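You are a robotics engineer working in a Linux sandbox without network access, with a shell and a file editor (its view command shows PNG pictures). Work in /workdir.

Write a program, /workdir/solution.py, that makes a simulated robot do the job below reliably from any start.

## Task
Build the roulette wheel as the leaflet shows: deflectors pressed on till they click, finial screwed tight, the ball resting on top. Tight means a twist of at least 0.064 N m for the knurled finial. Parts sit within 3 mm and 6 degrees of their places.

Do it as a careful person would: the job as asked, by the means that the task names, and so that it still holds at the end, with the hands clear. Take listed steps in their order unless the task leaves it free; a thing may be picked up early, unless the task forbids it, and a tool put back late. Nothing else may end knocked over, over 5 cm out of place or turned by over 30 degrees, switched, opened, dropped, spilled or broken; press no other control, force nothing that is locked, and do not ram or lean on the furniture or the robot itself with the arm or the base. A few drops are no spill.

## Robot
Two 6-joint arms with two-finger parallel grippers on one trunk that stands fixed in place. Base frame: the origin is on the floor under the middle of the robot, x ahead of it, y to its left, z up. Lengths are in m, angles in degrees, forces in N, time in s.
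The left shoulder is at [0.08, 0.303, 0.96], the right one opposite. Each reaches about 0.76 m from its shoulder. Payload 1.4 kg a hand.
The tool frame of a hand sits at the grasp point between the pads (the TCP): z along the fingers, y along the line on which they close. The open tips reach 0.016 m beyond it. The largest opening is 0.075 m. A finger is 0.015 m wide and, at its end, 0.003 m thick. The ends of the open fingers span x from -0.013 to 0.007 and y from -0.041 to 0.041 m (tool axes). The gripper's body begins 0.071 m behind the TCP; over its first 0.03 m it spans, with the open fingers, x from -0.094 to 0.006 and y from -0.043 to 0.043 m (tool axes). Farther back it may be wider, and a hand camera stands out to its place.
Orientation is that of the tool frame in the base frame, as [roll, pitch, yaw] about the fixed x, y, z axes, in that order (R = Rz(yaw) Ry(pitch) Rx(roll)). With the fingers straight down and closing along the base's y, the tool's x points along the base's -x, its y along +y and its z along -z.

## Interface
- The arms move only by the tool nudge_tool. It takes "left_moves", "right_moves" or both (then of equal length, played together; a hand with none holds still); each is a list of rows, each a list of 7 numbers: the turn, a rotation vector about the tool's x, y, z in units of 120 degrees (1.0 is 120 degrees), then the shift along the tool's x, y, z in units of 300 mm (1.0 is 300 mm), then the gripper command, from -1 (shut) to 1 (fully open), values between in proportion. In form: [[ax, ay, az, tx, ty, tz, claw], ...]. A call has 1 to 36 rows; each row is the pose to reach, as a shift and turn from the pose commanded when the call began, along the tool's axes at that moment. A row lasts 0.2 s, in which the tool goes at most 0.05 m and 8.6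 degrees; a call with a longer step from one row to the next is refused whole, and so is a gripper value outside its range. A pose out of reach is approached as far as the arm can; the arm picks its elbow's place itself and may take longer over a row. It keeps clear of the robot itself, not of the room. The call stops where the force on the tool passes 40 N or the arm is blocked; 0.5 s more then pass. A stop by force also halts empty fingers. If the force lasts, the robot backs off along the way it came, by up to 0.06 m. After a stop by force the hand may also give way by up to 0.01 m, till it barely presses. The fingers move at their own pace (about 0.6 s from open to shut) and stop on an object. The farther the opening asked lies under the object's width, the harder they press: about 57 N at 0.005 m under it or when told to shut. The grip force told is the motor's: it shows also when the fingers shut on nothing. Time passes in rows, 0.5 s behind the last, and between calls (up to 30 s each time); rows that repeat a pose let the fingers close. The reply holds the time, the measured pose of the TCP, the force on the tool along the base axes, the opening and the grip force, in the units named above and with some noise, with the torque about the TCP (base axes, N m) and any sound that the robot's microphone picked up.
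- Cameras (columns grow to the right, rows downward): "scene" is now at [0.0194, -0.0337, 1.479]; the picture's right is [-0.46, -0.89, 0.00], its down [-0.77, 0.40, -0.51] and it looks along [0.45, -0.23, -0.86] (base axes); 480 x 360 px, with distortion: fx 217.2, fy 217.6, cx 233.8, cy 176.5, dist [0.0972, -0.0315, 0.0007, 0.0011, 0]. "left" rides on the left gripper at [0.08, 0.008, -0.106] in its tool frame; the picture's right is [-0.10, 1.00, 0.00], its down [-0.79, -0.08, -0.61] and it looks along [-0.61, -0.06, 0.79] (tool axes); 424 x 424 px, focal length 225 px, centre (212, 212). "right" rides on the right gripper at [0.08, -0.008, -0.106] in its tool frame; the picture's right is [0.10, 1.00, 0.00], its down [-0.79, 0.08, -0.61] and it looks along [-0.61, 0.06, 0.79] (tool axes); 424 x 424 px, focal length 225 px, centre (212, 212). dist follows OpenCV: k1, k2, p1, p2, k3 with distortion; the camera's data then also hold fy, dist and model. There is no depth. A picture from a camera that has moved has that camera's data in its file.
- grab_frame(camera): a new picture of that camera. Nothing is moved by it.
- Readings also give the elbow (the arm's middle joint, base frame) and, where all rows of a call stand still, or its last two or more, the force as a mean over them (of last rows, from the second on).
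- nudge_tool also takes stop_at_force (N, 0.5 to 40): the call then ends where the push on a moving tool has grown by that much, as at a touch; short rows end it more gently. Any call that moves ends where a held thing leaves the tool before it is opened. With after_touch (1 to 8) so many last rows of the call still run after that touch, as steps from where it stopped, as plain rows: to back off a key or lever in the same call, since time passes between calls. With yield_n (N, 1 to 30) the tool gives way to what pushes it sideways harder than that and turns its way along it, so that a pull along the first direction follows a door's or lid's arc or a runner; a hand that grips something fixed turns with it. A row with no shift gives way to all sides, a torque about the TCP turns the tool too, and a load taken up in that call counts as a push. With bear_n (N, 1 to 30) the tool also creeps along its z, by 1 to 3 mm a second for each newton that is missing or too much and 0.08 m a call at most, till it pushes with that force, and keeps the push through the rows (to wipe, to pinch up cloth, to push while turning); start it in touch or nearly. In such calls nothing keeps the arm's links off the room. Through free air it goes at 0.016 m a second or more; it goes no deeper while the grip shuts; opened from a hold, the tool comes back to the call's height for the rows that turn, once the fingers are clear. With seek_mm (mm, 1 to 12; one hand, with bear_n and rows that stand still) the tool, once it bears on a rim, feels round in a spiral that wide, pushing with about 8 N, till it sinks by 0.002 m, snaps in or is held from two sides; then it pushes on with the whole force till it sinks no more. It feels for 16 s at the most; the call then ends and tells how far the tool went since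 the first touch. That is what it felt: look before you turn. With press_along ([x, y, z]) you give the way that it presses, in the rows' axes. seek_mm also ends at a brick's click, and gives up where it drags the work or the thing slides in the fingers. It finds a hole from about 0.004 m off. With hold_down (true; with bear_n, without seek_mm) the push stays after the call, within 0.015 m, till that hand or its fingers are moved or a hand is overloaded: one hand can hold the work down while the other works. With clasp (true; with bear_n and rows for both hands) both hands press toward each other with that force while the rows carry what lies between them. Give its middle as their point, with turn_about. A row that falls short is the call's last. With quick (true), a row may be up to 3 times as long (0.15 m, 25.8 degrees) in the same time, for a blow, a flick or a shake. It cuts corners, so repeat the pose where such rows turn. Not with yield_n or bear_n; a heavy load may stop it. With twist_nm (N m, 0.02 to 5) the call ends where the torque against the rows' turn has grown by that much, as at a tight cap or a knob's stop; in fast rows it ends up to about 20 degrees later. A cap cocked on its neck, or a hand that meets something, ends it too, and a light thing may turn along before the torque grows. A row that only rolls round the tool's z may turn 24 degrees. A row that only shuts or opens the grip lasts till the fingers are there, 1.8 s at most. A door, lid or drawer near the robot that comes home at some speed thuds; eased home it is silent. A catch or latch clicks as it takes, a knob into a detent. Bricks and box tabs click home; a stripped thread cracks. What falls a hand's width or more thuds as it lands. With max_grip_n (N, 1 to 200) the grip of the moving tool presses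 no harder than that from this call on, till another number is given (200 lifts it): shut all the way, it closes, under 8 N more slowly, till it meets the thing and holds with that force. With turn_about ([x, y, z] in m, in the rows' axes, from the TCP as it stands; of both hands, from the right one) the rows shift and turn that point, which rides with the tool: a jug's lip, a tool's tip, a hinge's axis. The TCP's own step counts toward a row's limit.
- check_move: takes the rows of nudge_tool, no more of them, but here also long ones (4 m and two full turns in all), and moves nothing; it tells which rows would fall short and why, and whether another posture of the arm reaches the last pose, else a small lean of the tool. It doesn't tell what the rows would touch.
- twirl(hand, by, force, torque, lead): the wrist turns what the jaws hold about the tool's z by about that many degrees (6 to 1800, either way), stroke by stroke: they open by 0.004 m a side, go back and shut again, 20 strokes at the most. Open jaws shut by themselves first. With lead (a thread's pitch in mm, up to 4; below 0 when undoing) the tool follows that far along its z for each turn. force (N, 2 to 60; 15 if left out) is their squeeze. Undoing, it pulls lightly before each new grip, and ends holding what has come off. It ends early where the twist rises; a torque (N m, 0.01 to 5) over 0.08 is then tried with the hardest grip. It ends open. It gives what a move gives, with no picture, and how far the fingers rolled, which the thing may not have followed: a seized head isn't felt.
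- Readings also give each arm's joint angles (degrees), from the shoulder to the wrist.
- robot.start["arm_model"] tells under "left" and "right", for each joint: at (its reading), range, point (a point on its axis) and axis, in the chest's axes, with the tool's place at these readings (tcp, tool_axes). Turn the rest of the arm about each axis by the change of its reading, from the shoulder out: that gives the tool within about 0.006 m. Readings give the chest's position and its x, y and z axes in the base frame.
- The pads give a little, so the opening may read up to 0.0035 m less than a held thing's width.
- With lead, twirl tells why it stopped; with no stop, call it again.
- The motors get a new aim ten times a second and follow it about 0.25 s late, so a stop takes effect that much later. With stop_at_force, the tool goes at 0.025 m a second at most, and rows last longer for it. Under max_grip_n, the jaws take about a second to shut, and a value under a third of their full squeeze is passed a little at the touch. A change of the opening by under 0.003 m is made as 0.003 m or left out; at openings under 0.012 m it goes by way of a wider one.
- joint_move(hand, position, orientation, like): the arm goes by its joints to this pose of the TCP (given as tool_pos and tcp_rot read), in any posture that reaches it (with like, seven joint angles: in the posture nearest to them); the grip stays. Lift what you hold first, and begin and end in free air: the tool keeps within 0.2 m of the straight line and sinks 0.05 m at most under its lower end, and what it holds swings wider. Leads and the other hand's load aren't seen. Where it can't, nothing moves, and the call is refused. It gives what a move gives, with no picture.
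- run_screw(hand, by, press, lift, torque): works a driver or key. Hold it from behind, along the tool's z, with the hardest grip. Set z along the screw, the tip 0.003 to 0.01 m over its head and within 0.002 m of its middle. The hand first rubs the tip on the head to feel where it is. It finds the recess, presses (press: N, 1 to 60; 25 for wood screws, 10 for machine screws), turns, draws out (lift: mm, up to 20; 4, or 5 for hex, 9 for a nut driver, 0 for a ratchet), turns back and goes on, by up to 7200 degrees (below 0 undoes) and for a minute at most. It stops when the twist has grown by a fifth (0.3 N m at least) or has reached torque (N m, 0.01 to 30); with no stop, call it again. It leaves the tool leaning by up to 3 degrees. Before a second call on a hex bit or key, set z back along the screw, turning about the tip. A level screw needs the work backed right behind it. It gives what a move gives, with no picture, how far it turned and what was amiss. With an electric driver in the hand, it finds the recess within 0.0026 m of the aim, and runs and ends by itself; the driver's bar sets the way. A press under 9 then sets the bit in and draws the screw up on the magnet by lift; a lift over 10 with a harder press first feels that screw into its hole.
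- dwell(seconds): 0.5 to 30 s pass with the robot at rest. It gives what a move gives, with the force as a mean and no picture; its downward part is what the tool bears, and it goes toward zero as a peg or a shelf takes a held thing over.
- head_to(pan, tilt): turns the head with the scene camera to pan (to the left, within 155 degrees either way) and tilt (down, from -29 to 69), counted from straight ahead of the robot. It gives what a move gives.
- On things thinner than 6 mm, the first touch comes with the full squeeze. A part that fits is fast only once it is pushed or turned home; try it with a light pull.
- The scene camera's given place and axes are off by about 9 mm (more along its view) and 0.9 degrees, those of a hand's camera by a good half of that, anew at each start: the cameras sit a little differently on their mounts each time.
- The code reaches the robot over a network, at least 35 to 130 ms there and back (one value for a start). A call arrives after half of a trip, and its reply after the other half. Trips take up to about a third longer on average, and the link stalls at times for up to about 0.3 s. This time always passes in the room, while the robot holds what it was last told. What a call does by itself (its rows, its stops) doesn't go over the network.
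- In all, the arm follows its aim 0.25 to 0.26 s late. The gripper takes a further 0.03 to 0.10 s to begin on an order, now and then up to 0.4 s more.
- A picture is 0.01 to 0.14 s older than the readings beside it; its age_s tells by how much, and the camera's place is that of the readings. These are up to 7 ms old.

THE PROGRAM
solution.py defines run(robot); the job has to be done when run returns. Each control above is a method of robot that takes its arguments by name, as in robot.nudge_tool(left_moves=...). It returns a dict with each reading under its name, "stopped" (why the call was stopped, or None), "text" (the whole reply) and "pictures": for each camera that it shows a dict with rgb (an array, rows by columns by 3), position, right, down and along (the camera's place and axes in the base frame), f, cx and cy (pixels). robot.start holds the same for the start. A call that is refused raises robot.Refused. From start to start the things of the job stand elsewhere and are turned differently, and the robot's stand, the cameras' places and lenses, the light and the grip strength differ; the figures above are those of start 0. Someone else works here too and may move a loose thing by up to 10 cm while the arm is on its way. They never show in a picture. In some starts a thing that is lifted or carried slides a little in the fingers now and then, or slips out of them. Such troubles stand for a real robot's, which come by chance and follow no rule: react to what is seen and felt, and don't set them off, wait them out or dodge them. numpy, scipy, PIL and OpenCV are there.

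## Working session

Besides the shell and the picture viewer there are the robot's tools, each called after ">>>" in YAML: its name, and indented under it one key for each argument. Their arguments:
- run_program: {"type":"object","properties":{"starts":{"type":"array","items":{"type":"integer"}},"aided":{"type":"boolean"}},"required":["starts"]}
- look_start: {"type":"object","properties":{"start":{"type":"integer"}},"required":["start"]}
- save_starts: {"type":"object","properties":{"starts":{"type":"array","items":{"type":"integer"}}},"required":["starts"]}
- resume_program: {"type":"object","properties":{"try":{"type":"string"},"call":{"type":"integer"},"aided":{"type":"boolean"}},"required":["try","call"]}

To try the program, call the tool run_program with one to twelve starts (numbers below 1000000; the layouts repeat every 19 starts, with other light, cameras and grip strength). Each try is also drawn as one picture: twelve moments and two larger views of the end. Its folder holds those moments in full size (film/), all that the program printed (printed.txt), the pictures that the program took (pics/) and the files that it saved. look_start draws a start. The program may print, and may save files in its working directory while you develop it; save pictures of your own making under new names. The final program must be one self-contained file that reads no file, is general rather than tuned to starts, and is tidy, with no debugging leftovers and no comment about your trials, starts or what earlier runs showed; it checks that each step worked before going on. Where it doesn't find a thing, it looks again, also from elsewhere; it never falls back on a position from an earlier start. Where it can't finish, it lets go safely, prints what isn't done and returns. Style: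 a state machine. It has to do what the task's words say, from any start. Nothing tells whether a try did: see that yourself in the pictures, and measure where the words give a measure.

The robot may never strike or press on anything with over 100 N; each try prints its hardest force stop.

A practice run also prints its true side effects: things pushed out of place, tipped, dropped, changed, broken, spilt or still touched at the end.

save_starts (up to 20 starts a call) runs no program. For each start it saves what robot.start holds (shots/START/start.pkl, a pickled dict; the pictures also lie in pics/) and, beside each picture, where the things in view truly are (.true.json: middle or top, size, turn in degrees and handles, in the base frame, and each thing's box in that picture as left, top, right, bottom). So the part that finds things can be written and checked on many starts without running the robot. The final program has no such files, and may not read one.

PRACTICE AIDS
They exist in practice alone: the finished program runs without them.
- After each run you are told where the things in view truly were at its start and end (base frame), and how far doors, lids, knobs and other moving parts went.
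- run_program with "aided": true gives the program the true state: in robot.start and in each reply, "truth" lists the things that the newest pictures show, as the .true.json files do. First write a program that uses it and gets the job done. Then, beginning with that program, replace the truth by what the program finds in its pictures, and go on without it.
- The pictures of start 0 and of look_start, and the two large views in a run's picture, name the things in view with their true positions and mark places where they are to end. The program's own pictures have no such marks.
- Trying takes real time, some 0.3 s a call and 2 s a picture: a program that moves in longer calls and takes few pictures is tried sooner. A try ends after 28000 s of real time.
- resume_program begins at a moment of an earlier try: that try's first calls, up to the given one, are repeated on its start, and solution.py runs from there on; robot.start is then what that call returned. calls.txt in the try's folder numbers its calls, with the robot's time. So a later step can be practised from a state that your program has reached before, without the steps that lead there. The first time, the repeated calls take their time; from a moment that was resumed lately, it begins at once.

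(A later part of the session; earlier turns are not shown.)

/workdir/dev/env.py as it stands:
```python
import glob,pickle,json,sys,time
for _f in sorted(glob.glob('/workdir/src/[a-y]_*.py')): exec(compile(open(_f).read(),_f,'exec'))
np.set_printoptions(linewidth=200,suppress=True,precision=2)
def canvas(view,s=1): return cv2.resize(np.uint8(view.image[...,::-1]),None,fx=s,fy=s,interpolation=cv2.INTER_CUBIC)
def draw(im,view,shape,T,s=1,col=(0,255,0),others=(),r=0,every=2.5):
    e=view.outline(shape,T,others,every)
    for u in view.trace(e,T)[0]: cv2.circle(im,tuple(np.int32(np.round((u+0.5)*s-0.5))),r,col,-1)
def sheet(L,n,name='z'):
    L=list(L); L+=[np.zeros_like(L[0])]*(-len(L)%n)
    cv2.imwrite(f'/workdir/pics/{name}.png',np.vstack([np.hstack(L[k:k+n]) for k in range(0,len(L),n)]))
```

```bash
cd /workdir && cat src/d_vision.py
```

```text
# -------------------------------------------------------------------------------------- vision

def sample(image, pixels):
    """Bilinear values of an image at an array of (column, row) positions."""
    flat = pixels.reshape(-1, 2).astype(np.float32)
    padded = np.vstack([flat, np.zeros((-len(flat) % 1024 + 1024, 2), np.float32)]).reshape(-1, 1024, 2)
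    values = cv2.remap(image, padded, None, cv2.INTER_LINEAR, borderMode=cv2.BORDER_REPLICATE)
    values = values.reshape(padded.size // 2, -1)
    return values[:len(flat)].reshape(*pixels.shape[:-1], values.shape[1])


def balanced(rgb):
    """A picture without its colour cast, which shows in what is nearly grey."""
    logs = np.log(rgb[::4, ::4].reshape(-1, 3) + 10.0)
    tints = logs - logs.mean(1, keepdims=True)
    greys = tints[(norm(tints) < 0.2) & (logs.mean(1) > 3)]
    return np.float32(rgb * np.exp(-np.median(greys, 0)) if len(greys) else rgb)


class View:
    """A picture with the pose of its pinhole camera."""

    def __init__(self, rgb, camera, focal, centre):
        self.image = balanced(rgb)
        self.camera, self.focal, self.centre = camera, focal, np.asarray(centre, float)
        self.open = np.zeros(rgb.shape[:2], np.uint8)
        self.open[3:-3, 3:-3] = 1
        self.fields = {}
        self.grain = 1.5 * np.median(np.abs(cv2.Laplacian(self.image, cv2.CV_32F))) / 4.5

    @property
    def eye(self):
        return pos(self.camera)

    def project(self, points):
        local = (points - self.eye) @ axes(self.camera)
        return local[..., :2] / np.maximum(local[..., 2:], 1e-3) * self.focal + self.centre

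    def cover(self, points, margin=2):
        """Leaves out the part of the picture that the convex hull of these points takes up."""
        hull = cv2.convexHull(np.int32(np.clip(self.project(points), -9999, 9999).round()))
        cv2.fillConvexPoly(self.open, hull, 0)
        cv2.polylines(self.open, [hull], True, 0, 2 * margin + 1)

    def cover_shape(self, shape, T, margin=3):
        for solid, place in shape.solids:
            points = apply(T @ place, solid.points)
            points = points[(points - self.eye) @ self.camera[:3, 2] > 0.02]
            if len(points):
                self.cover(points, margin)
        self.fields = {}

    def shows(self, pixels):
        return sample(self.open, pixels)[..., 0] > 0

    def in_sight(self, points, others):
        seen = self.shows(self.project(points))
        for other in others:
            seen[seen] = ~other.hides(points[seen], self.eye)
        return seen

    def takes_in(self, places, within=0.46):
        """Which places of the table it sees from near and steeply enough to tell small things."""
        near = norm(places - self.eye) < min(within, 2 * (self.eye[2] - TABLE))
        return near & (abs(self.project(places) - self.centre).max(-1) < self.centre.max())

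    def field(self, blur):
        """The direction of the edge at each pixel, as its doubled angle, whatever the contrast."""
        if blur not in self.fields:
            gx, gy = (cv2.Sobel(self.image, cv2.CV_32F, *d, scale=0.125) for d in ((1, 0), (0, 1)))
            xx, yy, xy = dot(gx, gx), dot(gy, gy), dot(gx, gy)
            energy = cv2.GaussianBlur(xx + yy, (0, 0), 1.5) + 2 + 4 * self.grain ** 2
            angles = np.dstack([xx - yy, 2 * xy]) * (self.open / energy)[..., None]
            self.fields[blur] = cv2.GaussianBlur(angles.astype(np.float32), (0, 0), blur)
        return self.fields[blur]

    def outline(self, shape, T, others=(), every=2.5, whole=False):
        """The edges that the shape shows at this pose, in its own frame, `every` pixels apart."""
        eye = (self.eye - pos(T)) @ axes(T)
        edges = shape.edges(eye, every * norm(eye - shape.centre) / self.focal)
        return edges if whole else edges[self.in_sight(apply(T, edges[:, :3]), others)]

    def trace(self, edges, T):
        """Pixels and normals of the edges; a normal points to the brighter side, where known."""
        pixels = self.project(apply(T, edges[:, :3]))
        along = unit(self.project(apply(T, edges[:, :3] + 1e-4 * edges[:, 3:6])) - pixels)
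        return pixels, along[..., ::-1] * [1, -1] * np.where(edges[:, 6:] < 0, -1, 1)

    def agreement(self, pixels, normals, blur):
        """From -1 to 1: how well the picture's edges run along the given ones."""
        f, (x, y) = sample(self.field(blur), pixels), np.moveaxis(normals, -1, 0)
        return f[..., 0] * (x * x - y * y) + f[..., 1] * 2 * x * y

    def score(self, edges, T, blur=0.7):
        return self.agreement(*self.trace(edges, T), blur).sum(-1) / max(len(edges), 1)

    def score_shifts(self, edges, T, shifts, blur):
        normals = self.trace(edges, T)[1]
        pixels = self.project(apply(T, edges[:, :3]) + shifts[:, None])
        return self.agreement(pixels, normals, blur).sum(-1) / max(len(edges), 1)

    def edge_offsets(self, pixels, normals, sided, reach):
        """How far along each normal the likeliest edge lies, and its strength."""
        span = np.arange(-reach - 1.5, reach + 1.51, 0.25)
        line = pixels[:, None] + span[:, None] * normals[:, None]
        across = normals[:, None, ::-1] * [1, -1]
        profile = sum(sample(self.image, line + k * across) for k in (-1, 0, 1)) / 3
        change, span = profile[:, 6:] - profile[:, :-6], span[3:-3]
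        strength = np.where(sided[:, None] & (change.sum(-1) < 0), 0, norm(change))
        peak = np.zeros(strength.shape, bool)
        peak[:, 2:-2] = (strength[:, 2:-2] >= strength[:, 1:-3]) & (strength[:, 2:-2] > strength[:, 3:-1])
        best = np.argmax(peak * np.sqrt(strength) * np.exp(-0.5 * (span / (0.8 * reach)) ** 2), 1)
        rows, found = np.arange(len(best)), best > 0
        a, b, c = (strength[rows, np.maximum(best, 2) + k] for k in (-2, 0, 2))
        return span[best] + 0.5 * np.clip(0.5 * (a - c) / np.minimum(a - 2 * b + c, -1e-6), -1, 1), b * found

    def equations(self, edges, T, reach):
        """Linear equations for the step that lays the edges on the picture's."""
        pixels, normals = self.trace(edges, T)
        offsets, strength = self.edge_offsets(pixels, normals, edges[:, 6] != 0, reach)
        points = apply(T, edges[:, :3])
        depth = (points - self.eye) @ self.camera[:3, 2]
        slope = np.column_stack([self.focal * normals, -dot(normals, pixels - self.centre)])
        slope = (slope / depth[:, None]) @ axes(self.camera).T
        weights = strength ** 2 / (strength ** 2 + (4 + 4 * self.grain) ** 2)
        return np.hstack([slope, np.cross(points - pos(T), slope)]), offsets, weights


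@dataclass
class Fit:
    pose: np.ndarray
    covariance: np.ndarray
    score: float
    count: int


def fit(sights, start, prior, covariance, reaches, others=(), noise=0.5):
    """Refines a pose on the edges in (view, shape) pairs, from a prior pose and its covariance."""
    T, known = start, np.linalg.inv(covariance)
    total = known
    for reach in reaches:
        outlines = [(view, view.outline(shape, T, others)) for view, shape in sights]
        if sum(len(edges) for _, edges in outlines) < 8:
            return Fit(start, covariance, 0.0, 0)
        J, offsets, weights = map(np.concatenate, zip(*[view.equations(edges, T, reach)
                                                        for view, edges in outlines if len(edges)]))
        step = np.zeros(6)
        for scale in np.linspace(1, 0.3, 4) * reach:
            w = weights / (1 + ((offsets - J @ step) / scale) ** 2) / noise ** 2
            total = known + (J.T * w) @ J
            step = np.linalg.solve(total, J.T @ (w * offsets) + known @ gap(prior, T))
        T = moved(T, step)
    score = sum(view.score(edges, T) * len(edges) for view, edges in outlines) / len(J)
    return Fit(T, np.linalg.inv(total), float(score), len(J))


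def search(view, shape, prior, covariance, others=(), count=1200):
    """The pose that fits best within the prior's spread: draws, keeps the best and draws round them."""
    size = view.focal * shape.reach / norm(view.eye - pos(prior))
    edges = view.outline(shape, prior, others, every=np.clip(size / 15, 2, 9))
    if len(edges) < 8:
        return Fit(prior, covariance, 0.0, 0)
    sizes, directions = np.linalg.eigh(covariance)
    root = (directions * np.sqrt(np.maximum(sizes, 0))).T
    draws = np.random.default_rng(0).normal(size=(count, 6))
    blur = float(np.clip(view.focal * math.sqrt(np.trace(covariance[:2, :2])) / norm(view.eye - pos(prior)) / 5, 1, 3))
    kept = np.zeros((1, 6))
    for scale in (1.6, 0.5, 0.2, 0.08):
        tried = np.resize(kept, draws.shape) + scale * draws
        scores = view.score(edges, moved(prior, tried @ root), round(max(1, blur * min(2 * scale, 1))))
        kept = tried[np.argsort(0.004 * dot(tried, tried) - scores)[:count // 40]]
    return fit([(view, shape)], moved(prior, kept[0] @ root), prior, covariance, (2.5, 1.5, 1.5), others)


def misreading(eye, thing, distrust=1):
    """The covariance of what a picture gets wrong about a thing, above all a small one's distance."""
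    ray = thing.centre - eye
    blur = 0.3 * norm(ray) / 225
    covariance = variances(spread(blur, blur / thing.shape.reach))
    covariance[:3, :3] += np.outer(ray, ray) * (distrust * blur / thing.shape.reach) ** 2
    return covariance


def variances(*sigmas):
    return np.diag(np.hstack(sigmas) ** 2)


def standing(shift, turn, rise=0.0):
    """The covariance of a pose that rests flat."""
    return variances([shift, shift, rise + 0.2 * MM, 0.1 * DEG, 0.1 * DEG, turn])


def camera_of(picture):
    R = np.column_stack([picture['right'], picture['down'], picture['along']])
    return pose(picture['position'], Rotation.from_matrix(R).as_matrix())


def head_view(picture):
    f, centre = picture['f'], np.array([picture['cx'], picture['cy']]) - 0.5
    lens = np.array([[f, 0, centre[0]], [0, picture.get('fy', f), centre[1]], [0, 0, 1]])
    square = np.array([[f, 0, centre[0]], [0, f, centre[1]], [0, 0, 1]])
    rgb = cv2.undistort(picture['rgb'], lens, np.asarray(picture.get('dist', np.zeros(5))), None, square)
    return View(rgb, camera_of(picture), f, centre)


def fit_mount(nominal, views):
    """The camera's pose on the hand, from the fingers' edges in its views."""
    sights = []
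    for view in views:
        lines = np.vstack(sides(FINGER_LINES, view.opening) + [PALM_LINE[None]])
        sights.append((View(view.image, np.eye(4), view.focal, view.centre), Shape(Wire(apply(inv(nominal), lines)))))
    shifts = grid(steps(9 * MM, MM), steps(9 * MM, MM), steps(24 * MM, 1.5 * MM))
    scores = sum(view.score_shifts(view.outline(shape, np.eye(4), every=7), np.eye(4), shifts, 1.5)
                 for view, shape in sights[:3])
    found = fit(sights, pose(shifts[scores.argmax()]), np.eye(4), variances(spread(8 * MM, 0.4 * DEG)),
                (3, 2, 1.5, 1.5))
    return nominal @ inv(found.pose), found.score


def spot_bowl(view):
    """The bowl in a picture from afar: a ring of light wood, dark within and without."""
    places = grid(np.arange(0.1, 1.0, 0.008), np.arange(-1.0, 1.0, 0.008), [TABLE])
    places = places[view.shows(view.project(places))]
    wood = (orange(view.image) * view.open).astype(np.float32)

    def share(radius, height):
        ring = radius * level(np.arange(24) * math.pi / 12) + height * UP
        return sample(wood, view.project(places[:, None] + ring)).mean((1, 2))

    scores = share(0.106, 0.052) - (share(0.06, 0.045) + share(0.155, 0.06)) / 2
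    T = pose(places[scores.argmax()])
    found = fit([(view, BOWL)], T, T, variances([0.03, 0.03, 2 * MM], [0.01] * 3), (3, 2, 1.5))
    return pos(found.pose), scores.max()


def spot_leaflet(view, bowl):
    """The leaflet behind the bowl: a bright leaning rectangle that faces it."""
    light = np.log(view.image.min(-1) + 20).astype(np.float32)
    u, v = grid(np.linspace(-1, 1, 9), np.linspace(-1, 1, 7)).T
    rim = np.maximum(abs(u), abs(v)) == 1

    def face(grow):
        up = 0.5 + v[rim] * (0.5 + grow / 0.306)
        return np.column_stack([u[rim] * (0.21 + grow), 0.153 * up - 0.0965, 0.265 * up])

    def contrast(T, width):
        inner, outer = (sample(light, view.project(apply(T, face(g))))[..., 0] for g in (-width, width))
        return np.clip(inner - outer, -0.3, 0.8).mean(-1)

    yaw, aside, back = grid(heading(bowl) - math.pi / 2 + steps(100, 4) * DEG,
                            steps(0.21, 0.015), np.arange(0.24, 0.44, 0.015)).T
    T = upright(bowl + aside[:, None] * level(yaw) + back[:, None] * level(yaw + math.pi / 2), yaw)
    best = T[contrast(T, 0.016).argmax()]
    for size, width in ((0.005, 0.009), (0.002, 0.005)):
        x, y, yaw = grid(steps(4, 1), steps(4, 1), steps(4, 1)).T * size
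        T = moved(best, np.column_stack([x, y, 0 * x, 0 * x, 0 * x, 4 * yaw]))
        scores = contrast(T, width)
        best = T[scores.argmax()]
    return best, scores.max()


def overlap(view, kind, T):
    """How well a kind's colour fills its outline at this pose, and nothing else near it."""
    shape, eye = kind.shape, (view.eye - pos(T)) @ axes(T)
    screen = shape.reach * grid(steps(1.4, 0.1), steps(1.4, 0.1), [-1])
    screen = shape.centre + screen @ swing_onto(UP, eye - shape.centre).T
    screen = screen[view.shows(view.project(apply(T, screen)))]
    inside, paint = shape.hides(screen, eye), kind.paint(sample(view.image, view.project(apply(T, screen))))
    if inside.all() or not inside.any():
        return 0.0
    painted = paint > (np.median(paint[inside]) + np.median(paint[~inside])) / 2
    return (inside & painted).sum() / (inside | painted).sum()


def judged(view, kind, found):
    """Bare metal is known by its edges alone, so these must fit better where it is than beside it.

    The brass parts have much the same edges, but differ in their outlines.
    """
    if kind.paint is brass and found.count:
        found.score += 2 * (overlap(view, kind, found.pose) - 0.75)
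    if kind.paint is jagged and found.count:
        beside = 0.012 * level(np.arange(48) * 7.5 * DEG)
        found.score -= max(view.score_shifts(view.outline(kind.shape, found.pose), found.pose, beside, 0.7).max(), 0)
    return found


def likely_places(view, kind, count):
    """Places on the table that have more of a kind's colour than their surroundings."""
    paint, ring = np.float32(kind.paint(view.image)), level(np.arange(20) * math.pi / 10)
    places = grid(view.eye[0] + steps(0.36, 3 * MM), view.eye[1] + steps(0.36, 3 * MM), [TABLE])
    places = places[view.takes_in(places)]

    def mean(radius):
        pixels = view.project(places[:, None] + radius * ring + kind.ring[1] * UP)
        shown = view.shows(pixels)
        return (sample(paint, pixels)[..., 0] * shown).sum(1) / np.maximum(shown.sum(1), 1), shown.mean(1)

    (inner, inner_shown), (outer, outer_shown) = mean(kind.ring[0]), mean(kind.radius + 8 * MM)
    contrast = (inner - outer) * (inner_shown > 0.55) * (outer_shown > 0.25)
    for _ in range(count):
        if contrast.max(initial=0) > 0.4:
            place = places[contrast.argmax()]
            contrast[norm(places - place) < np.clip(kind.radius, 0.02, 0.04)] = 0
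            yield place


def spot_part(view, kind, place):
    """The best fit of a kind of part near a place, however it rests there."""
    span = np.clip(0.6 * kind.shape.reach, 7 * MM, 15 * MM)
    shifts = grid(steps(span, 1.2 * MM), steps(span, 1.2 * MM), [0])
    every = np.clip(view.focal * kind.shape.reach / norm(view.eye - place) / 8, 2, 9)

    def coarse(T):
        scores = view.score_shifts(view.outline(kind.shape, T, every=every, whole=True), T, shifts, 1.0)
        return scores.max(), pose(pos(T) + shifts[scores.argmax()], axes(T))

    def fine(T, lean):
        found = fit([(view, kind.shape)], T, T, variances([4 * MM, 4 * MM, 3 * MM, lean, lean, 10 * DEG]),
                    (2.5, 1.5, 1.5))
        found.score *= min(1, found.count / (0.7 * len(view.outline(kind.shape, found.pose, whole=True))))
        return judged(view, kind, found)

    def best(flat):
        starts = sorted(map(coarse, kind.rests(place, flat)), key=lambda start: -start[0])
        return max((fine(T, (1 if flat else 8) * DEG) for _, T in starts[:2]), key=lambda found: found.score)

    flat = best(True)
    leaning = best(False) if kind.leans else flat
    return leaning if leaning.score > flat.score + 0.1 and tilt_of(leaning.pose) > 4 * DEG else flat


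def pockets(view, T, paint):
    """Angles round a wheel at this pose, and how much of a colour its pockets show there; NaN where hidden."""
    angles = np.arange(360) * DEG
    pixels = view.project(apply(T, np.multiply.outer([0.056, 0.061, 0.066], level(angles)) + 10 * MM * UP))
    return angles, np.where(view.shows(pixels), paint(sample(view.image, pixels)), np.nan).mean(0)


def green_pocket(view, T):
    """Where the green pocket lies on a wheel at this pose; None if it does not show."""
    angles, share = np.nan_to_num(pockets(view, T, green))
    near = abs(wrap(angles - angles[:, None])) < 8 * DEG
    sums = near @ share
    return heading((share * near[sums.argmax()]) @ level(angles)) if sums.max() > 4 else None


def wheel_turn(view, T):
    """How far a wheel is turned from this pose.  Without the green pocket, the red ones tell a small turn."""
    turn = green_pocket(view, T) or 0.0
    angles, share = pockets(view, T @ upright((0, 0, 0), turn), red)
    shown = np.isfinite(share)
    if shown.sum() < 40:
        return turn
    return turn + np.angle((share[shown] - share[shown].mean()) @ np.exp(18.5j * angles[shown])) / 18.5
```

```bash
cd /workdir && cat dev/dbg.py dev/up.py dev/t_cmd.py dev/sm.py dev/lg.sh dev/t_calls.py; ls runs | tail -70 | tr '\n' ' '
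```

```text
import pickle, time, traceback
np.set_printoptions(linewidth=200,suppress=True,precision=2)
class Rec:
    def __init__(s,robot): s.r=robot; s.start=robot.start; s.Refused=robot.Refused; s.log=[]; s.pics=0; s.marks=[]
    def __getattr__(s,name):
        def call(**kw):
            try: rep=getattr(s.r,name)(**kw)
            except s.Refused as e: s.log.append((name,kw,{'refused':str(e)},None)); raise
            if name!='grab_frame': rep={k:v for k,v in rep.items() if k!='pictures'}
            s.log.append((name,kw,rep,None))
            if name=='grab_frame': rep['pictures'][kw['camera']]['call']=len(s.log)
            if rep.get('heard'): print('   HEARD',rep['heard'],'call',len(s.log))
            if rep.get('stopped'): print('   STOPPED',str(rep['stopped'])[:80],'call',len(s.log))
            return rep
        return call
_print=print
_LOG=open('log.txt','w')
def print(*a): _print(*a,file=_LOG,flush=True)
def show_truth(robot,name):
    T=[r for n,kw,r,_ in robot.log if n=='grab_frame'][-1].get('truth') or []; bw=[t for t in T if 'bowl' in t['name']]
    for t in T:
        if name in t['name'] and bw and norm(np.subtract(t['centre'],bw[0]['centre'])[:2])<0.15:
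            B=upright([*bw[0]['centre'][:2],TABLE],bw[0]['yaw']*DEG); print('  TRUTH',t['name'],(np.array(t['centre'])-pos(B))@axes(B)*1e3,'yaw',t['yaw']-bw[0]['yaw'],'tilt',t['tilt'])
_verify=Builder.on_verify
def _v(self):
    name=self.carry.part.name
    try: return _verify(self)
    finally: show_truth(self.robot,name)
Builder.on_verify=_v
_accept=Bench.accept
def _a(self,view,thing,found,*a,**k):
    ROBOT.marks.append((view.call,thing.name,view.camera,thing.pose,found.pose,found.score)); global _CALL; _CALL=view.call
    r=_accept(self,view,thing,found,*a,**k); _CALL=None; return r
Bench.accept=_a; _CALL=None
_held=Bench.see_held
def _h(self,view,*a,**k):
    p=view.arm.held; T=p.pose; r=_held(self,view,*a,**k); ROBOT.marks.append((view.call,p.name,view.camera,T,p.pose,0.0)); return r
Bench.see_held=_h
_init=HandView.__init__
def _i(self,arm,picture): _init(self,arm,picture); self.call=picture.get('call',0)
HandView.__init__=_i
def trace(*items):
    if items[0]=='STATE': items+=('cpu',int(time.process_time()))
    print(*[f'{x:.2f}' if isinstance(x,float) else x for x in items],f'#{_CALL or len(ROBOT.log)}')
def run(robot):
    global ROBOT,B
    ROBOT=Rec(robot); B=Builder(ROBOT)
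    try: B.run()
    except Exception: print(traceback.format_exc()); _print(traceback.format_exc()[-400:])
    _print('left',[k.name for k,_ in B.todo],'cpu',int(time.process_time()))
    pickle.dump((robot.start,ROBOT.log,ROBOT.marks),open('log.pkl','wb'))
"""up.py: state of a run at a call, carried over into the CURRENT sources.  exec this; gives B and all names."""
import sys,pickle,os,time
sys.path.insert(0,'/workdir/dev'); import rp
exec(open('/workdir/dev/env.py').read()); exec(compile(open('/workdir/src/z_machine.py').read(),'z','exec'))
def state(run,upto):
    f=f'/tmp/state_{os.path.basename(rp.rundir(run))}_{upto}.pkl'
    if not os.path.exists(f):
        ns=rp.replay(run,upto); b=ns['B']; c=b.calibration; T=[b.bowl,b.leaflet,b.stand]+b.parts; O=T+b.arms
        D=dict(errors=c.errors,cov=c.covariance,postures=c.postures,order=[T.index(t) for t in c.things],
               things=[(t.place,O.index(t.carrier) if t.carrier else None,{k:getattr(t,k) for k in('grasp','gripped','inspected','tried') if hasattr(t,k)}) for t in T],
               arms=[{k:v for k,v in vars(a).items() if k not in('robot','calibration','chain','held')} for a in b.arms],
               border=b.border,ground=b.ground,todo=[(k.name,s) for k,s in b.todo],cal=[b.arms.index(a) for a in b.calibrated],
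               working=b.working and b.arms.index(b.working),fitted=[T.index(t) for t in b.fitted])
        pickle.dump(D,open(f,'wb'))
    D=pickle.load(open(f,'rb')); start,log,_=pickle.load(open(rp.rundir(run)+'/log.pkl','rb'))
    B=Builder(rp.Fake(start,log,10**9)); B.robot.k=upto; c=B.calibration; T=[B.bowl,B.leaflet,B.stand]+B.parts; O=T+B.arms
    c.errors,c.covariance,c.postures,c.things=D['errors'],D['cov'],D['postures'],[T[i] for i in D['order']]
    for t,(place,car,more) in zip(T,D['things']):
        t.place,t.carrier=place,None if car is None else O[car]; vars(t).update(more)
        if t.carrier in B.arms: t.carrier.held=t
    for a,v in zip(B.arms,D['arms']): vars(a).update(v)
    B.border,B.ground,B.todo=D['border'],D['ground'],[(KINDS[k],s) for k,s in D['todo']]; B.calibrated={B.arms[i] for i in D['cal']}
    B.working=None if D['working'] is None else B.arms[D['working']]; B.fitted=[T[i] for i in D['fitted']]; B.bowl_found=True; B.log=log
    return B
def part(B,name,k=0): return [p for p in B.parts if p.name==name][k]
def show(c): print('carry',c.part and c.part.name,round(c.cost,2),c.arm and c.arm.side,c.arm and round(c.part.kind.pitch[c.grasp[1]]/DEG),'seat' if c.seat is not None else 'table',None if c.goal is None else (pos(c.goal),round(tilt_of(c.goal)/DEG)))
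import sys,pickle,os
sys.path.insert(0,'/workdir/dev'); from rp import *
import numpy as np
r,a,b=sys.argv[1],int(sys.argv[2]),int(sys.argv[3])
d=rundir(r); f=f'/tmp/cmd_{os.path.basename(d)}.pkl'
if not os.path.exists(f):
    start,log,_=pickle.load(open(d+'/log.pkl','rb'))
    src=open(d+'/solution.py').read(); src=src[:src.index('import pickle, time')]+open('/workdir/dev/dbg.py').read()
    os.makedirs('/tmp/rp/x',exist_ok=True); os.chdir('/tmp/rp/x'); ns={'__name__':'__main__'}; exec(compile(src,'sol','exec'),ns)
    R=[]; send=ns['Arm'].send
    def s(self,commands,*aa,**k):
        sag=self.sag.copy(); out=send(self,commands,*aa,**k); R.append((len(ns['ROBOT'].log),self.side,np.array(commands[-1]),self.read,sag,self.reply[self.side+'_joint angles'],self.force,bool(self.reply['stopped']),k.get('touching',False),self.held and self.held.name)); return out
    ns['Arm'].send=s
    try: ns['run'](Fake(start,log,int(sys.argv[4]) if len(sys.argv)>4 else 10**9))
    except Stop: pass
    pickle.dump(R,open(f,'wb'))
R=pickle.load(open(f,'rb')); exec(open('/workdir/dev/env.py').read()); np.set_printoptions(precision=1)
for n,side,C,T,sag,J,F,stop,touch,held in R:
    if a<=n<=b:
        ch=Chain([0.06,-0.3 if side=='right' else 0.3,0.96])
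        def rzp(T): return np.array([norm((pos(T)-ch.base)[:2])*1e3,T[2,3]*1e3,np.arccos(-T[2,2])/DEG])
        print(n,'cmd',rzp(C),'q',ch.inverse(C)[1:4]/DEG,'read-cmd',rzp(T)-rzp(C),'J',np.array(J)[[1,3,4]],'sag',sag[1:4]/DEG,'S' if stop else '')
"""sm.py runprefix: compact summary of each run's log"""
import sys,glob,re,os
for d in sorted(glob.glob(f'/workdir/runs/{sys.argv[1]}*'),key=lambda d:(d.split('/')[-1][:3],int(d.split('start')[-1]))):
    if not os.path.exists(d+'/log.txt'): continue
    L=open(d+'/log.txt').read().split('\n'); out=[]; dabs=0; carry=''
    for l in L:
        w=l.split()
        if not w: continue
        if w[0]=='carry': carry=f"{w[1][:4]}{'' if len(w)<6 else '/'+w[3][0]+w[4].split('.')[0]}"
        elif w[0]=='dab': dabs+=1
        elif w[0]=='STATE':
            if dabs: out[-1]+=f'x{dabs}'; dabs=0
            if w[1]=='FIT': out.append(carry)
            elif w[1]=='SET_DOWN': out.append('('+carry+')')
            elif w[1] in('SEARCH','SURVEY','FIND_BOWL'): out.append(w[1][:4]+w[-1])
        elif 'torque grew' in l: out[-1]+='!'
        elif w[0]=='STOPPED': out.append('<'+l.split('):')[1].split(';')[0][:34]+l[l.rindex(' '):]+'>')
        elif w[0] in ('Traceback',) or w[0].endswith(':') or w[0] in('The','No','Not'): out.append('<'+l.strip()[:90]+'>')
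        elif w[0]=='HEARD' and 'snap' not in l and 'click' not in l: out.append('<'+l.strip()[:50]+'>')
    print(os.path.basename(d),' '.join(out))
#!/bin/bash
# lg.sh start from to [regex]
d=$(ls -d /workdir/runs/*start$1 | tail -1); [ -d /workdir/runs/$1 ] && d=/workdir/runs/$1
awk -v a=$2 -v b=$3 '{n=split($0,x,"#"); if (n>1) k=x[n]+0; if (k>=a && k<=b) print}' $d/log.txt | grep -E "${4:-.}" | sed -E 's/ +/ /g; s/\[ /[/g' | cut -c1-${W:-150}
exec(open('/workdir/dev/env.py').read())
d=sorted(glob.glob(f'/workdir/runs/*_start{sys.argv[1]}'))[-1] if sys.argv[1].isdigit() else '/workdir/runs/'+sys.argv[1]
start,log,marks=pickle.load(open(d+'/log.pkl','rb')); side=sys.argv[4] if len(sys.argv)>4 else 'right'
ch=Chain(np.add(start['chest position'],[0.06,-0.3 if side=='right' else 0.3,0])); np.set_printoptions(precision=1)
for k in range(int(sys.argv[2]),int(sys.argv[3])+1):
    n,kw,rep,_=log[k-1]
    if n!='nudge_tool' or 'refused' in rep: continue
    T=pose(rep[side+'_tool_pos'],Rotation.from_euler('xyz',rep[side+'_tcp_rot'],degrees=True).as_matrix()); rows=np.array(kw.get(side+'_moves',[[0]*7]))
    print(k,len(rows),'cmd',axes(T)@rows[-1,3:6]*300,'r %.0f z %.0f'%(norm((pos(T)-ch.base)[:2])*1e3,T[2,3]*1e3),'q',ch.inverse(T)[1:4]/DEG,'F',np.array(rep[side+'_force']),'w %.0f'%(rep[side+'_gripper_width']*1e3),(rep['stopped'] or '')[30:75],'REACH' if 'out of reach' in rep['text'] else '')
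032_start10 032_start13 032_start15 032_start17 032_start3 032_start8 032_start9 033_start8 034_start15 035_start0 035_start1 035_start12 035_start14 035_start18 035_start5 036_start0 036_start11 036_start14 036_start15 036_start5 036_start8 037_start0 037_start1 037_start11 037_start15 037_start5 037_start8 038_start0 039_start0 040_start0 040_start1 040_start11 040_start15 040_start5 040_start8 041_start0 042_start1 042_start11 042_start13 042_start5 042_start6 042_start7 043_start0 044_start39 044_start44 044_start45 044_start51 045_start38 045_start41 045_start42 045_start46 045_start47 045_start48 046_start38 046_start41 046_start42 046_start46 046_start47 046_start48 047_start50 047_start52 047_start53 047_start54 047_start55 047_start56 047_start63 047_start64 047_start66 047_start67 050_start2 
```

```bash
cd /workdir && python3 dev/sm.py 047_start63; grep -n "STOPPED" runs/047_start63/log.txt | cut -c1-150; ls /tmp/cmd_* 2>/dev/null
```

```text
047_start63 FIND#4 SURV#14 defl/l9x1 defl/l17x2 (defl/l-11) defl/l29x1 (defl/l9) defl/r33x1 spac/r25 < the held thing left the tool 280> <FIT: the right arm was stopped: stopped in row 1 (right hand): the held thing left the too> <RECOVER: the spacer slipped out of the fingers> < the held thing left the tool 281> SEAR#281 spac/r25x1 bear/r25x1 <PICK: the fingers did not close on the wheel> < the force on the tool passed its  402> < the force on the tool passed its  406> <PICK: something is in the way of the right hand> < the arm was blocked 415> < the force on the tool passed its  431> <PICK: something is in the way of the right hand> < the force on the tool passed its  447> < the force on the tool passed its  448> < the force on the tool passed its  449> <PICK: something is in the way of the right hand> <The wheel is not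 where it seemed to be.> SEAR#450 SEAR#463 SURV#463 SEAR#527 SURV#527 < the force on the tool passed its  611> <PICK: the fingers did not close on the wheel> (whee/r61) whee/r49x1 cone/l21x2 < the held thing left the tool 759> <PICK: the turret slipped out of the fingers> SEAR#760 turr/l21x1 cros/l21x1 coll/l21x1 fini/l25!!x2 ball/r25 <The wheel is built.>
321:   STOPPED stopped in row 1 (right hand): the held thing left the tool; the commanded pose  call 280
326:   STOPPED stopped in row 1 (right hand): the held thing left the tool; the commanded pose  call 281
453:   STOPPED stopped in row 5 (right hand): the force on the tool passed its limit at 40 N (t call 402
454:   STOPPED stopped in row 8 (right hand): the force on the tool passed its limit at 40 N (t call 406
461:   STOPPED stopped in row 1 (right hand): the arm was blocked; the commanded pose is now th call 415
474:   STOPPED stopped in row 1 (right hand): the force on the tool passed its limit at 40 N (t call 431
492:   STOPPED stopped in row 5 (right hand): the force on the tool passed its limit at 74 N (t call 447
493:   STOPPED stopped in row 7 (right hand): the force on the tool passed its limit at 40 N (t call 448
494:   STOPPED stopped in row 8 (right hand): the force on the tool passed its limit at 40 N (t call 449
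676:   STOPPED stopped in row 1 (right hand): the force on the tool passed its limit at 40 N (t call 611
800:   STOPPED stopped in row 7 (left hand): the held thing left the tool; the commanded pose i call 759
976:   STOPPED stopped in row 23 (left hand): the torque grew by the amount asked; the commande call 1033
978:   STOPPED stopped in row 3 (left hand): the torque grew by the amount asked; the commanded call 1038
/tmp/cmd_047_start63.pkl
```

```bash
cd /workdir && python3 dev/t_cmd.py 63 368 450; W=170 dev/lg.sh 63 368 450
```

```text
368 cmd [550.9 826.   28.5] q [52.7 65.2 33.6] read-cmd [0.4 2.2 0.2] J [52.5 65.1 33.7] sag [-0.3  0.  -0.2] 
369 cmd [551.  812.7  28.5] q [53.7 66.5 31.3] read-cmd [-0.2  3.2  0.2] J [53.3 66.5 31.5] sag [-0.3  0.  -0.2] 
370 cmd [551.  801.2  28.5] q [54.7 67.4 29.4] read-cmd [-0.2  2.1  0.1] J [54.4 67.4 29.6] sag [-0.3  0.  -0.2] 
371 cmd [551.4 803.   28.8] q [54.4 67.7 29.2] read-cmd [-0.5 -1.2 -0. ] J [54.4 67.8 29. ] sag [-0.3  0.  -0.2] 
372 cmd [551.4 803.   28.8] q [54.4 67.7 29.2] read-cmd [-0.4 -0.6 -0.2] J [54.5 67.6 29.3] sag [-0.3  0.  -0.2] 
373 cmd [552.2 904.3  29.6] q [49.1 54.1 47.2] read-cmd [ 0.6 -2.4 -0.1] J [49.5 54.  47. ] sag [-0.3  0.  -0.2] 
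375 cmd [552.2 931.9  29.5] q [50.  46.2 54.3] read-cmd [3.  5.8 1. ] J [50.  45.3 54.3] sag [-0.1  0.1  0. ] 
376 cmd [617.2 864.2  45.2] q [53.2 62.8 18.9] read-cmd [0.6 5.7 0.4] J [52.8 62.4 19.3] sag [-0.2  0.8 -0.1] 
378 cmd [702.4 845.3  56.7] q [74.2 33.6 15.5] read-cmd [-1.3 -1.5  0.2] J [73.4 35.7 14.1] sag [ 0.1  0.3 -0.2] 
379 cmd [702.4 845.3  56.7] q [74.2 33.6 15.5] read-cmd [-1.3 -2.9 -0. ] J [73.6 35.5 14.2] sag [ 0.5 -1.5  1.2] 
381 cmd [705.9 817.9  56.9] q [77.8 32.7 12.6] read-cmd [0.4 5.1 0.4] J [77.2 33.1 12.5] sag [ 0.5 -1.5  1.2] 
383 cmd [707.4 791.7  56.7] q [81.7 30.7 10.9] read-cmd [1.5 5.9 0.8] J [80.9 31.5 10.1] sag [ 0.4 -0.7  0.6] 
384 cmd [705.6 789.3  56.1] q [81.8 30.5 11.6] read-cmd [0.5 3.1 0.4] J [81.3 31.  11.2] sag [ 0.6 -1.   1. ] 
385 cmd [708.1 797.2  57. ] q [81. 31. 11.] read-cmd [ 0.1 -0.9 -0.2] J [81.5 30.  11.5] sag [ 0.4 -0.8  0.7] 
387 cmd [709.1 789.7  56.4] q [83.9 26.4 13.3] read-cmd [ 3.6 11.1  1.8] J [82.3 28.4 11.1] sag [ 0.   0.2 -0.1] 
388 cmd [707.2 785.2  55.5] q [85.1 24.4 15.1] read-cmd [0.4 2.  0.8] J [83.4 27.9 12.5] sag [ 1.2 -1.9  1.8] 
389 cmd [709.  790.1  55.9] q [85.3 23.1 15.7] read-cmd [1.1 5.1 0.7] J [84.  25.1 14.3] sag [ 1.5 -3.2  2.4] 
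391 cmd [709.  790.1  55.9] q [85.3 23.1 15.7] read-cmd [-5.4 -5.2 -1.2] J [83.9 26.4 15. ] sag [ 1.3 -2.6  1.8] 
392 cmd [709.  790.1  55.9] q [85.3 23.1 15.7] read-cmd [ -7.6 -15.5  -2.2] J [85.2 25.4 15.6] sag [ 1.3 -2.6  1.8] 
393 cmd [673.1 950.8  53.6] q [66.  23.6 36.9] read-cmd [-1.4 -0.4  0.4] J [63.4 29.  33.6] sag [ 1.3 -2.6  1.8] 
394 cmd [632.7 871.3  45.6] q [57.1 54.  23.3] read-cmd [3.5 6.6 1.1] J [56.9 53.6 22.8] sag [ 2.1 -4.8  2.9] 
396 cmd [626.7 863.4  45.4] q [59.8 50.  28.4] read-cmd [1.3 3.9 0.6] J [59.3 50.4 27.8] sag [ 1.  -1.2  1.2] 
398 cmd [713.  845.7  60.6] q [78.  28.4 14.1] read-cmd [ -6.3 -18.2  -1.9] J [78.2 30.8 13.6] sag [ 0.5 -0.6  0.7] 
399 cmd [713.  845.7  60.6] q [78.  28.4 14.1] read-cmd [-0.9 -1.2  0. ] J [77.7 29.3 13.5] sag [-0.2 -1.7  0.7] 
401 cmd [723.  828.7  62.1] q [85.8 17.6 15.4] read-cmd [-12.9 -31.5  -3.7] J [83.9 25.9 12.8] sag [-0.2 -1.7  0.7] 
402 cmd [728.  844.   64.1] q [85.7 15.8 15.2] read-cmd [-28.1 -70.2  -8.3] J [83.8 29.5 12.1] sag [ 1.2 -6.6  2.1] S
403 cmd [728.  844.   64.1] q [85.7 15.8 15.2] read-cmd [-26.7 -69.1  -8.9] J [86.7 22.9 16.4] sag [ 1.2 -6.6  2.1] 
404 cmd [738.7 885.3  69.2] q [82.9 16.4 12.2] read-cmd [-10.  -38.4  -4.8] J [85.7 15.5 15.2] sag [-0.2 -7.4  0. ] 
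405 cmd [734.4 865.1  67. ] q [82.9 19.  11.7] read-cmd [ 3.8 21.4  2.1] J [81.8 18.3 11.5] sag [-2.5 -0.5 -2.8] 
406 cmd [719.5 812.3  60.9] q [85.9 20.1 14. ] read-cmd [-17.  -38.4  -4.5] J [84.5 28.5 11.7] sag [-0.1  0.5 -0.8] S
407 cmd [720.4 815.2  61.3] q [85.9 19.7 14. ] read-cmd [-17.9 -38.1  -4.8] J [84.2 28.4 12.1] sag [-0.1  0.5 -0.8] 
409 cmd [726.5 837.6  64.5] q [83.  23.2 10.5] read-cmd [ 1.6 10.4  0.9] J [81.4 24.7  9.4] sag [ 1.1 -6.1  1.2] 
410 cmd [718.4 807.7  61.1] q [86.4 20.3 13.5] read-cmd [-18.9 -39.6  -5.3] J [85.4 27.6 12.7] sag [ 1.7 -3.2  1.3] 
411 cmd [727.1 838.7  64.8] q [82.9 23.2 10.2] read-cmd [-5.6 -8.1 -1.8] J [82.1 25.4 10.7] sag [ 1.1 -6.1  0.9] 
412 cmd [723.9 820.5  63.1] q [85.5 20.8 11.9] read-cmd [-11.6 -24.   -3.4] J [84.4 26.1 11.2] sag [ 1.2 -3.6  0.1] 
413 cmd [726.1 830.7  64. ] q [84.1 22.  11. ] read-cmd [-13.9 -32.5  -4.3] J [84.  26.3 11.3] sag [ 1.1 -4.9  0.4] 
414 cmd [727.6 835.7  64.6] q [83.9 21.8 10.8] read-cmd [-21.7 -42.   -6.6] J [82.7 28.7 12. ] sag [ 0.7 -4.7  0. ] 
415 cmd [691.3 974.6  62. ] q [65.4 25.1 28.8] read-cmd [   4.6 -208.1   -7. ] J [84.8 28.6 13.2] sag [ 1.1 -6.1  1.2] S
416 cmd [683.6 864.1  58.6] q [65.1 48.4  9.4] read-cmd [ 3.3 17.8  1.4] J [63.9 47.8  9.6] sag [ 1.1 -6.1  1.2] 
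417 cmd [647.3 863.   45.7] q [62.8 45.1 26.5] read-cmd [1.1 7.8 1.5] J [61.  47.7 24.2] sag [ 1.4 -1.5  0.3] 
419 cmd [713.6 836.3  59.8] q [80.8 24.2 16.2] read-cmd [ 2.3 16.3  1.8] J [77.6 28.5 13.2] sag [ 1.9 -2.1  1.6] 
420 cmd [713.6 836.3  59.8] q [80.8 24.2 16.2] read-cmd [ 1.9 14.4  1.5] J [77.7 28.6 13.3] sag [ 2.8 -3.8  2.8] 
422 cmd [714.9 802.3  59.3] q [87.5 18.1 16.3] read-cmd [ -7.6 -12.2  -1.6] J [84.  26.7 12.6] sag [ 2.8 -3.8  2.8] 
423 cmd [721.1 822.6  61.7] q [84.4 21.6 13.2] read-cmd [-7.2 -9.5 -1.6] J [82.1 27.1 11.7] sag [ 3.2 -7.5  3.5] 
424 cmd [722.6 822.5  62.1] q [84.9 20.9 13. ] read-cmd [ -9.9 -18.9  -2.6] J [83.3 26.4 11.8] sag [ 3.  -6.7  2.5] 
425 cmd [725.  831.7  63.1] q [84.4 20.5 12.9] read-cmd [ -6.5 -13.7  -1.7] J [82.5 26.2 10.8] sag [ 2.1 -6.3  2. ] 
427 cmd [724.3 807.1  62.6] q [87.1 20.2 11. ] read-cmd [ 1.  14.8  1.2] J [83.2 25.7  8.1] sag [ 2.1 -5.7  2.1] 
428 cmd [719.2 790.6  60.8] q [88.3 20.  11.8] read-cmd [-5.6 -1.1 -0.7] J [84.2 28.3  8.4] sag [ 3.2 -5.5  2.7] 
429 cmd [721.1 797.7  61.8] q [86.9 22.2 10.1] read-cmd [-4.4 -6.  -1. ] J [85.3 26.1  8.8] sag [ 3.9 -7.8  3.3] 
430 cmd [722.1 798.8  61.9] q [87.9 19.9 11.3] read-cmd [ -7.9 -11.1  -1.5] J [84.4 28.5  7.7] sag [ 2.6 -5.4  2.1] 
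431 cmd [723.4 807.   62.7] q [86.1 22.3  9.9] read-cmd [-15.3 -37.6  -4.2] J [85.6 28.8  8.2] sag [ 3.2 -7.9  3.2] S
432 cmd [723.4 807.   62.7] q [86.1 22.3  9.9] read-cmd [-1.8  5.5 -0.2] J [83.9 25.5  9. ] sag [ 3.2 -7.9  3.2] 
433 cmd [722.6 797.5  61.9] q [88.4 19.1 11.4] read-cmd [-11.5 -20.1  -2.7] J [85.8 27.1  8.9] sag [ 2.4 -4.6  1.5] 
435 cmd [723.5 827.8  63.8] q [82.5 25.7  9.2] read-cmd [ 3.1 14.2  1.2] J [81.4 25.7  9. ] sag [ 2.6 -7.4  2.4] 
436 cmd [718.1 803.9  61.1] q [86.6 20.7 13. ] read-cmd [-4.8 -4.  -0.9] J [84.  26.3 10.9] sag [ 1.7 -2.2  0.9] 
437 cmd [720.3 813.7  62.2] q [84.7 23.1 11.3] read-cmd [ -5.7 -13.5  -1.8] J [84.8 24.8 11.4] sag [ 2.3 -4.7  1.8] 
438 cmd [722.5 818.9  62.7] q [85.3 21.2 12. ] read-cmd [-10.7 -20.8  -3. ] J [83.9 26.4 11.3] sag [ 0.9 -2.8  0.5] 
439 cmd [695.6 963.3  62.3] q [66.3 26.2 26.4] read-cmd [-1.4  7.1  0.8] J [64.2 29.3 24.6] sag [ 2.6 -7.4  2.4] 
440 cmd [646.9 857.8  51.7] q [56.9 61.2 10.1] read-cmd [2.9 8.9 0.9] J [56.6 60.4 10.5] sag [ 2.6 -4.6  2. ] 
442 cmd [640.5 851.3  51.4] q [59.5 56.9 15.9] read-cmd [1.2 8.7 0.7] J [58.6 57.  15.7] sag [ 1.3 -1.   0.5] 
444 cmd [714.5 840.5  60.5] q [79.5 26.4 14.5] read-cmd [ -6.3 -12.1  -1.9] J [79.2 28.4 14.8] sag [ 0.8 -0.4  0.2] 
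445 cmd [714.5 840.5  60.5] q [79.5 26.4 14.5] read-cmd [-4.2 -6.4 -1.2] J [79.1 28.  14.7] sag [ 0.2 -1.3 -0.1] 
447 cmd [723.  827.6  62. ] q [86.4 16.6 15.9] read-cmd [-20.1 -46.6  -6. ] J [84.8 26.  14.3] sag [ 0.2 -1.3 -0.1] S
448 cmd [723.  827.6  62. ] q [86.4 16.6 15.9] read-cmd [-18.8 -49.3  -5.8] J [86.  24.3 14.5] sag [ 0.2 -1.3 -0.1] S
449 cmd [722.9 827.7  62.1] q [86.4 16.6 15.9] read-cmd [-22.  -51.   -6.6] J [85.4 25.4 15. ] sag [ 0.2 -1.3 -0.1] S
450 cmd [679.5 957.7  57. ] q [67.2 21.6 35.3] read-cmd [-2.4  6.2 -0. ] J [66.3 22.1 35.8] sag [ 0.2 -1.3 -0.1] 
lower 44.35 [0.7 1.02 46.07] [-0.1 0. 0.7] snap None #368
lower 31.07 [0.26 0.61 33.8 ] [0.8 0.1 0.5] snap None #369
lower 19.50 [0.23 0.52 21.24] [0.2 0.5 -0.1] snap None #370
STATE VERIFY 8 622.00 cpu 85 #373
see bowl 1.45 130 1.12 [-0.85 0.35 0.27 0.04 0.01 0.12] #374
height bearing 1.02 2.00 #374
 TRUTH ball bearing [0.71 0.71 25. ] yaw 102.0 tilt 0
STATE CHOOSE 7 622.00 cpu 86 #374
carry wheel 6.50 right 53.00 seat [0. 0. 0.03] #374
STATE INSPECT 7 622.00 cpu 87 #374
see wheel 0.65 289 0.88 [0.03 -1.22 0.08 -0.18 -0.04 -0.07] #377
STATE CHOOSE 7 627.10 cpu 87 #377
carry wheel 6.43 right 53.00 seat [0. 0. 0.03] #377
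STATE PICK 7 627.10 cpu 88 #377
see wheel 0.73 253 9.77 [2.75 1.01 0.35 0. -0.11 -0.01] #380
settled [1.03 1.31 4.89 0.19 -0.18 -0.15] #381
nudged wheel #382
see wheel 0.67 272 0.95 [1.94 2.35 -0.69 -0.05 -0.01 0. ] #382
settled [0.77 -0.76 0.98 -0.01 0.15 -0.1 ] #385
nudged wheel #386
see wheel 0.62 323 6.29 [2.91 -0.24 3.08 -0.26 0.06 -0.03] #386
settled [-0.23 -0.22 1.19 -0.18 0.17 0.1 ] #389
see wheel 0.37 323 39.50 [3.75 -0.47 4.14 0.58 -0.81 0.43] #390
gripped 0.00 41.30 [-12.32 0.51 0.99 -0.1 -2.08 0.22] #391
PICK: the fingers did not close on the wheel
STATE RECOVER 7 644.50 cpu 90 #392
STATE CHOOSE 7 648.50 cpu 90 #393
carry wheel inf None None table None #393
STATE INSPECT 7 648.50 cpu 90 #393
see wheel 0.28 295 12.03 [-2.8 -3.27 -2.69 0.34 0.02 -0.59] #395
nudged wheel #397
see wheel 0.66 289 4.04 [7.88 1.53 -0.41 0.4 -0.15 -0.02] #397
STATE CHOOSE 7 652.80 cpu 91 #397
carry wheel 10.15 right 57.00 seat [0. 0. 0.03] #397
STATE PICK 7 652.80 cpu 92 #397
nudged wheel #400
see wheel 0.71 256 2.41 [5.88 1.79 -0.69 0.04 -0.11 -0. ] #400
 STOPPED stopped in row 5 (right hand): the force on the tool passed its limit at 40 N (t call 402
 STOPPED stopped in row 8 (right hand): the force on the tool passed its limit at 40 N (t call 406
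settled [-18.37 -4.58 -40.44 -1.43 4.69 0.1 ] #407
nudged wheel #408
see wheel 0.69 238 2.45 [5.89 0.72 1.52 -0.21 0.01 -0.03] #408
blocked 21.32 [-36. -9.7 1.1] #414
PICK: something is in the way of the right hand
STATE RECOVER 7 681.60 cpu 93 #414
 STOPPED stopped in row 1 (right hand): the arm was blocked; the commanded pose is now th call 415
STATE CHOOSE 7 682.40 cpu 93 #415
carry wheel 30.95 right 61.00 table [0.71 -0.11 0.73] #415
STATE INSPECT 7 682.40 cpu 94 #415
nudged wheel #418
see wheel 0.68 294 6.21 [-10.48 -2.01 -0.8 0.05 -0.07 0.02] #418
STATE CHOOSE 7 687.40 cpu 95 #418
carry wheel 12.37 right 57.00 seat [0. 0. 0.03] #418
STATE PICK 7 687.40 cpu 96 #418
nudged wheel #421
see wheel 0.76 226 1.59 [5.12 0.44 -0.02 0.25 0.02 0.02] #421
settled [-2.02 -1.7 -0.75 0.03 -0.18 -0.07] #425
see wheel 0.37 303 8.02 [2.28 -0.36 0.97 0.18 -0.24 0.28] #426
 STOPPED stopped in row 1 (right hand): the force on the tool passed its limit at 40 N (t call 431
settled [-11.45 -3.24 -19.68 -0.5 2.28 0.01] #433
nudged wheel #434
see wheel 0.73 263 4.70 [7.47 4.45 1.16 0.07 -0.26 0.01] #434
blocked 19.27 [-2.7 -0.3 -1.9] #438
PICK: something is in the way of the right hand
STATE RECOVER 7 713.90 cpu 97 #438
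STATE CHOOSE 7 718.00 cpu 97 #439
carry wheel 32.08 right 61.00 table [0.71 -0.11 0.73] #439
STATE INSPECT 7 718.00 cpu 98 #439
see wheel 0.04 295 7.26 [-1.28 -3.65 -4.03 -0.48 0.58 0.2 ] #441
nudged wheel #443
see wheel 0.67 295 13.49 [-14.67 -5.72 -1.09 -0.26 0.41 0.04] #443
STATE CHOOSE 7 723.40 cpu 99 #443
carry wheel 14.35 right 57.00 seat [0. 0. 0.03] #443
STATE PICK 7 723.40 cpu 100 #443
nudged wheel #446
see wheel 0.66 271 2.36 [6.07 2.32 0.23 -0.08 0.03 -0.01] #446
 STOPPED stopped in row 5 (right hand): the force on the tool passed its limit at 74 N (t call 447
 STOPPED stopped in row 7 (right hand): the force on the tool passed its limit at 40 N (t call 448
 STOPPED stopped in row 8 (right hand): the force on the tool passed its limit at 40 N (t call 449
blocked 28.45 [4.1 1.7 -1.5] #449
PICK: something is in the way of the right hand
STATE RECOVER 7 735.30 cpu 101 #449
STATE CHOOSE 7 739.70 cpu 101 #450
carry wheel inf None None table None #450
STATE INSPECT 7 739.70 cpu 102 #450
The wheel is not where it seemed to be.
STATE CHOOSE 7 739.70 cpu 102 #450
STATE SEARCH 7 739.70 cpu 102 #450
```

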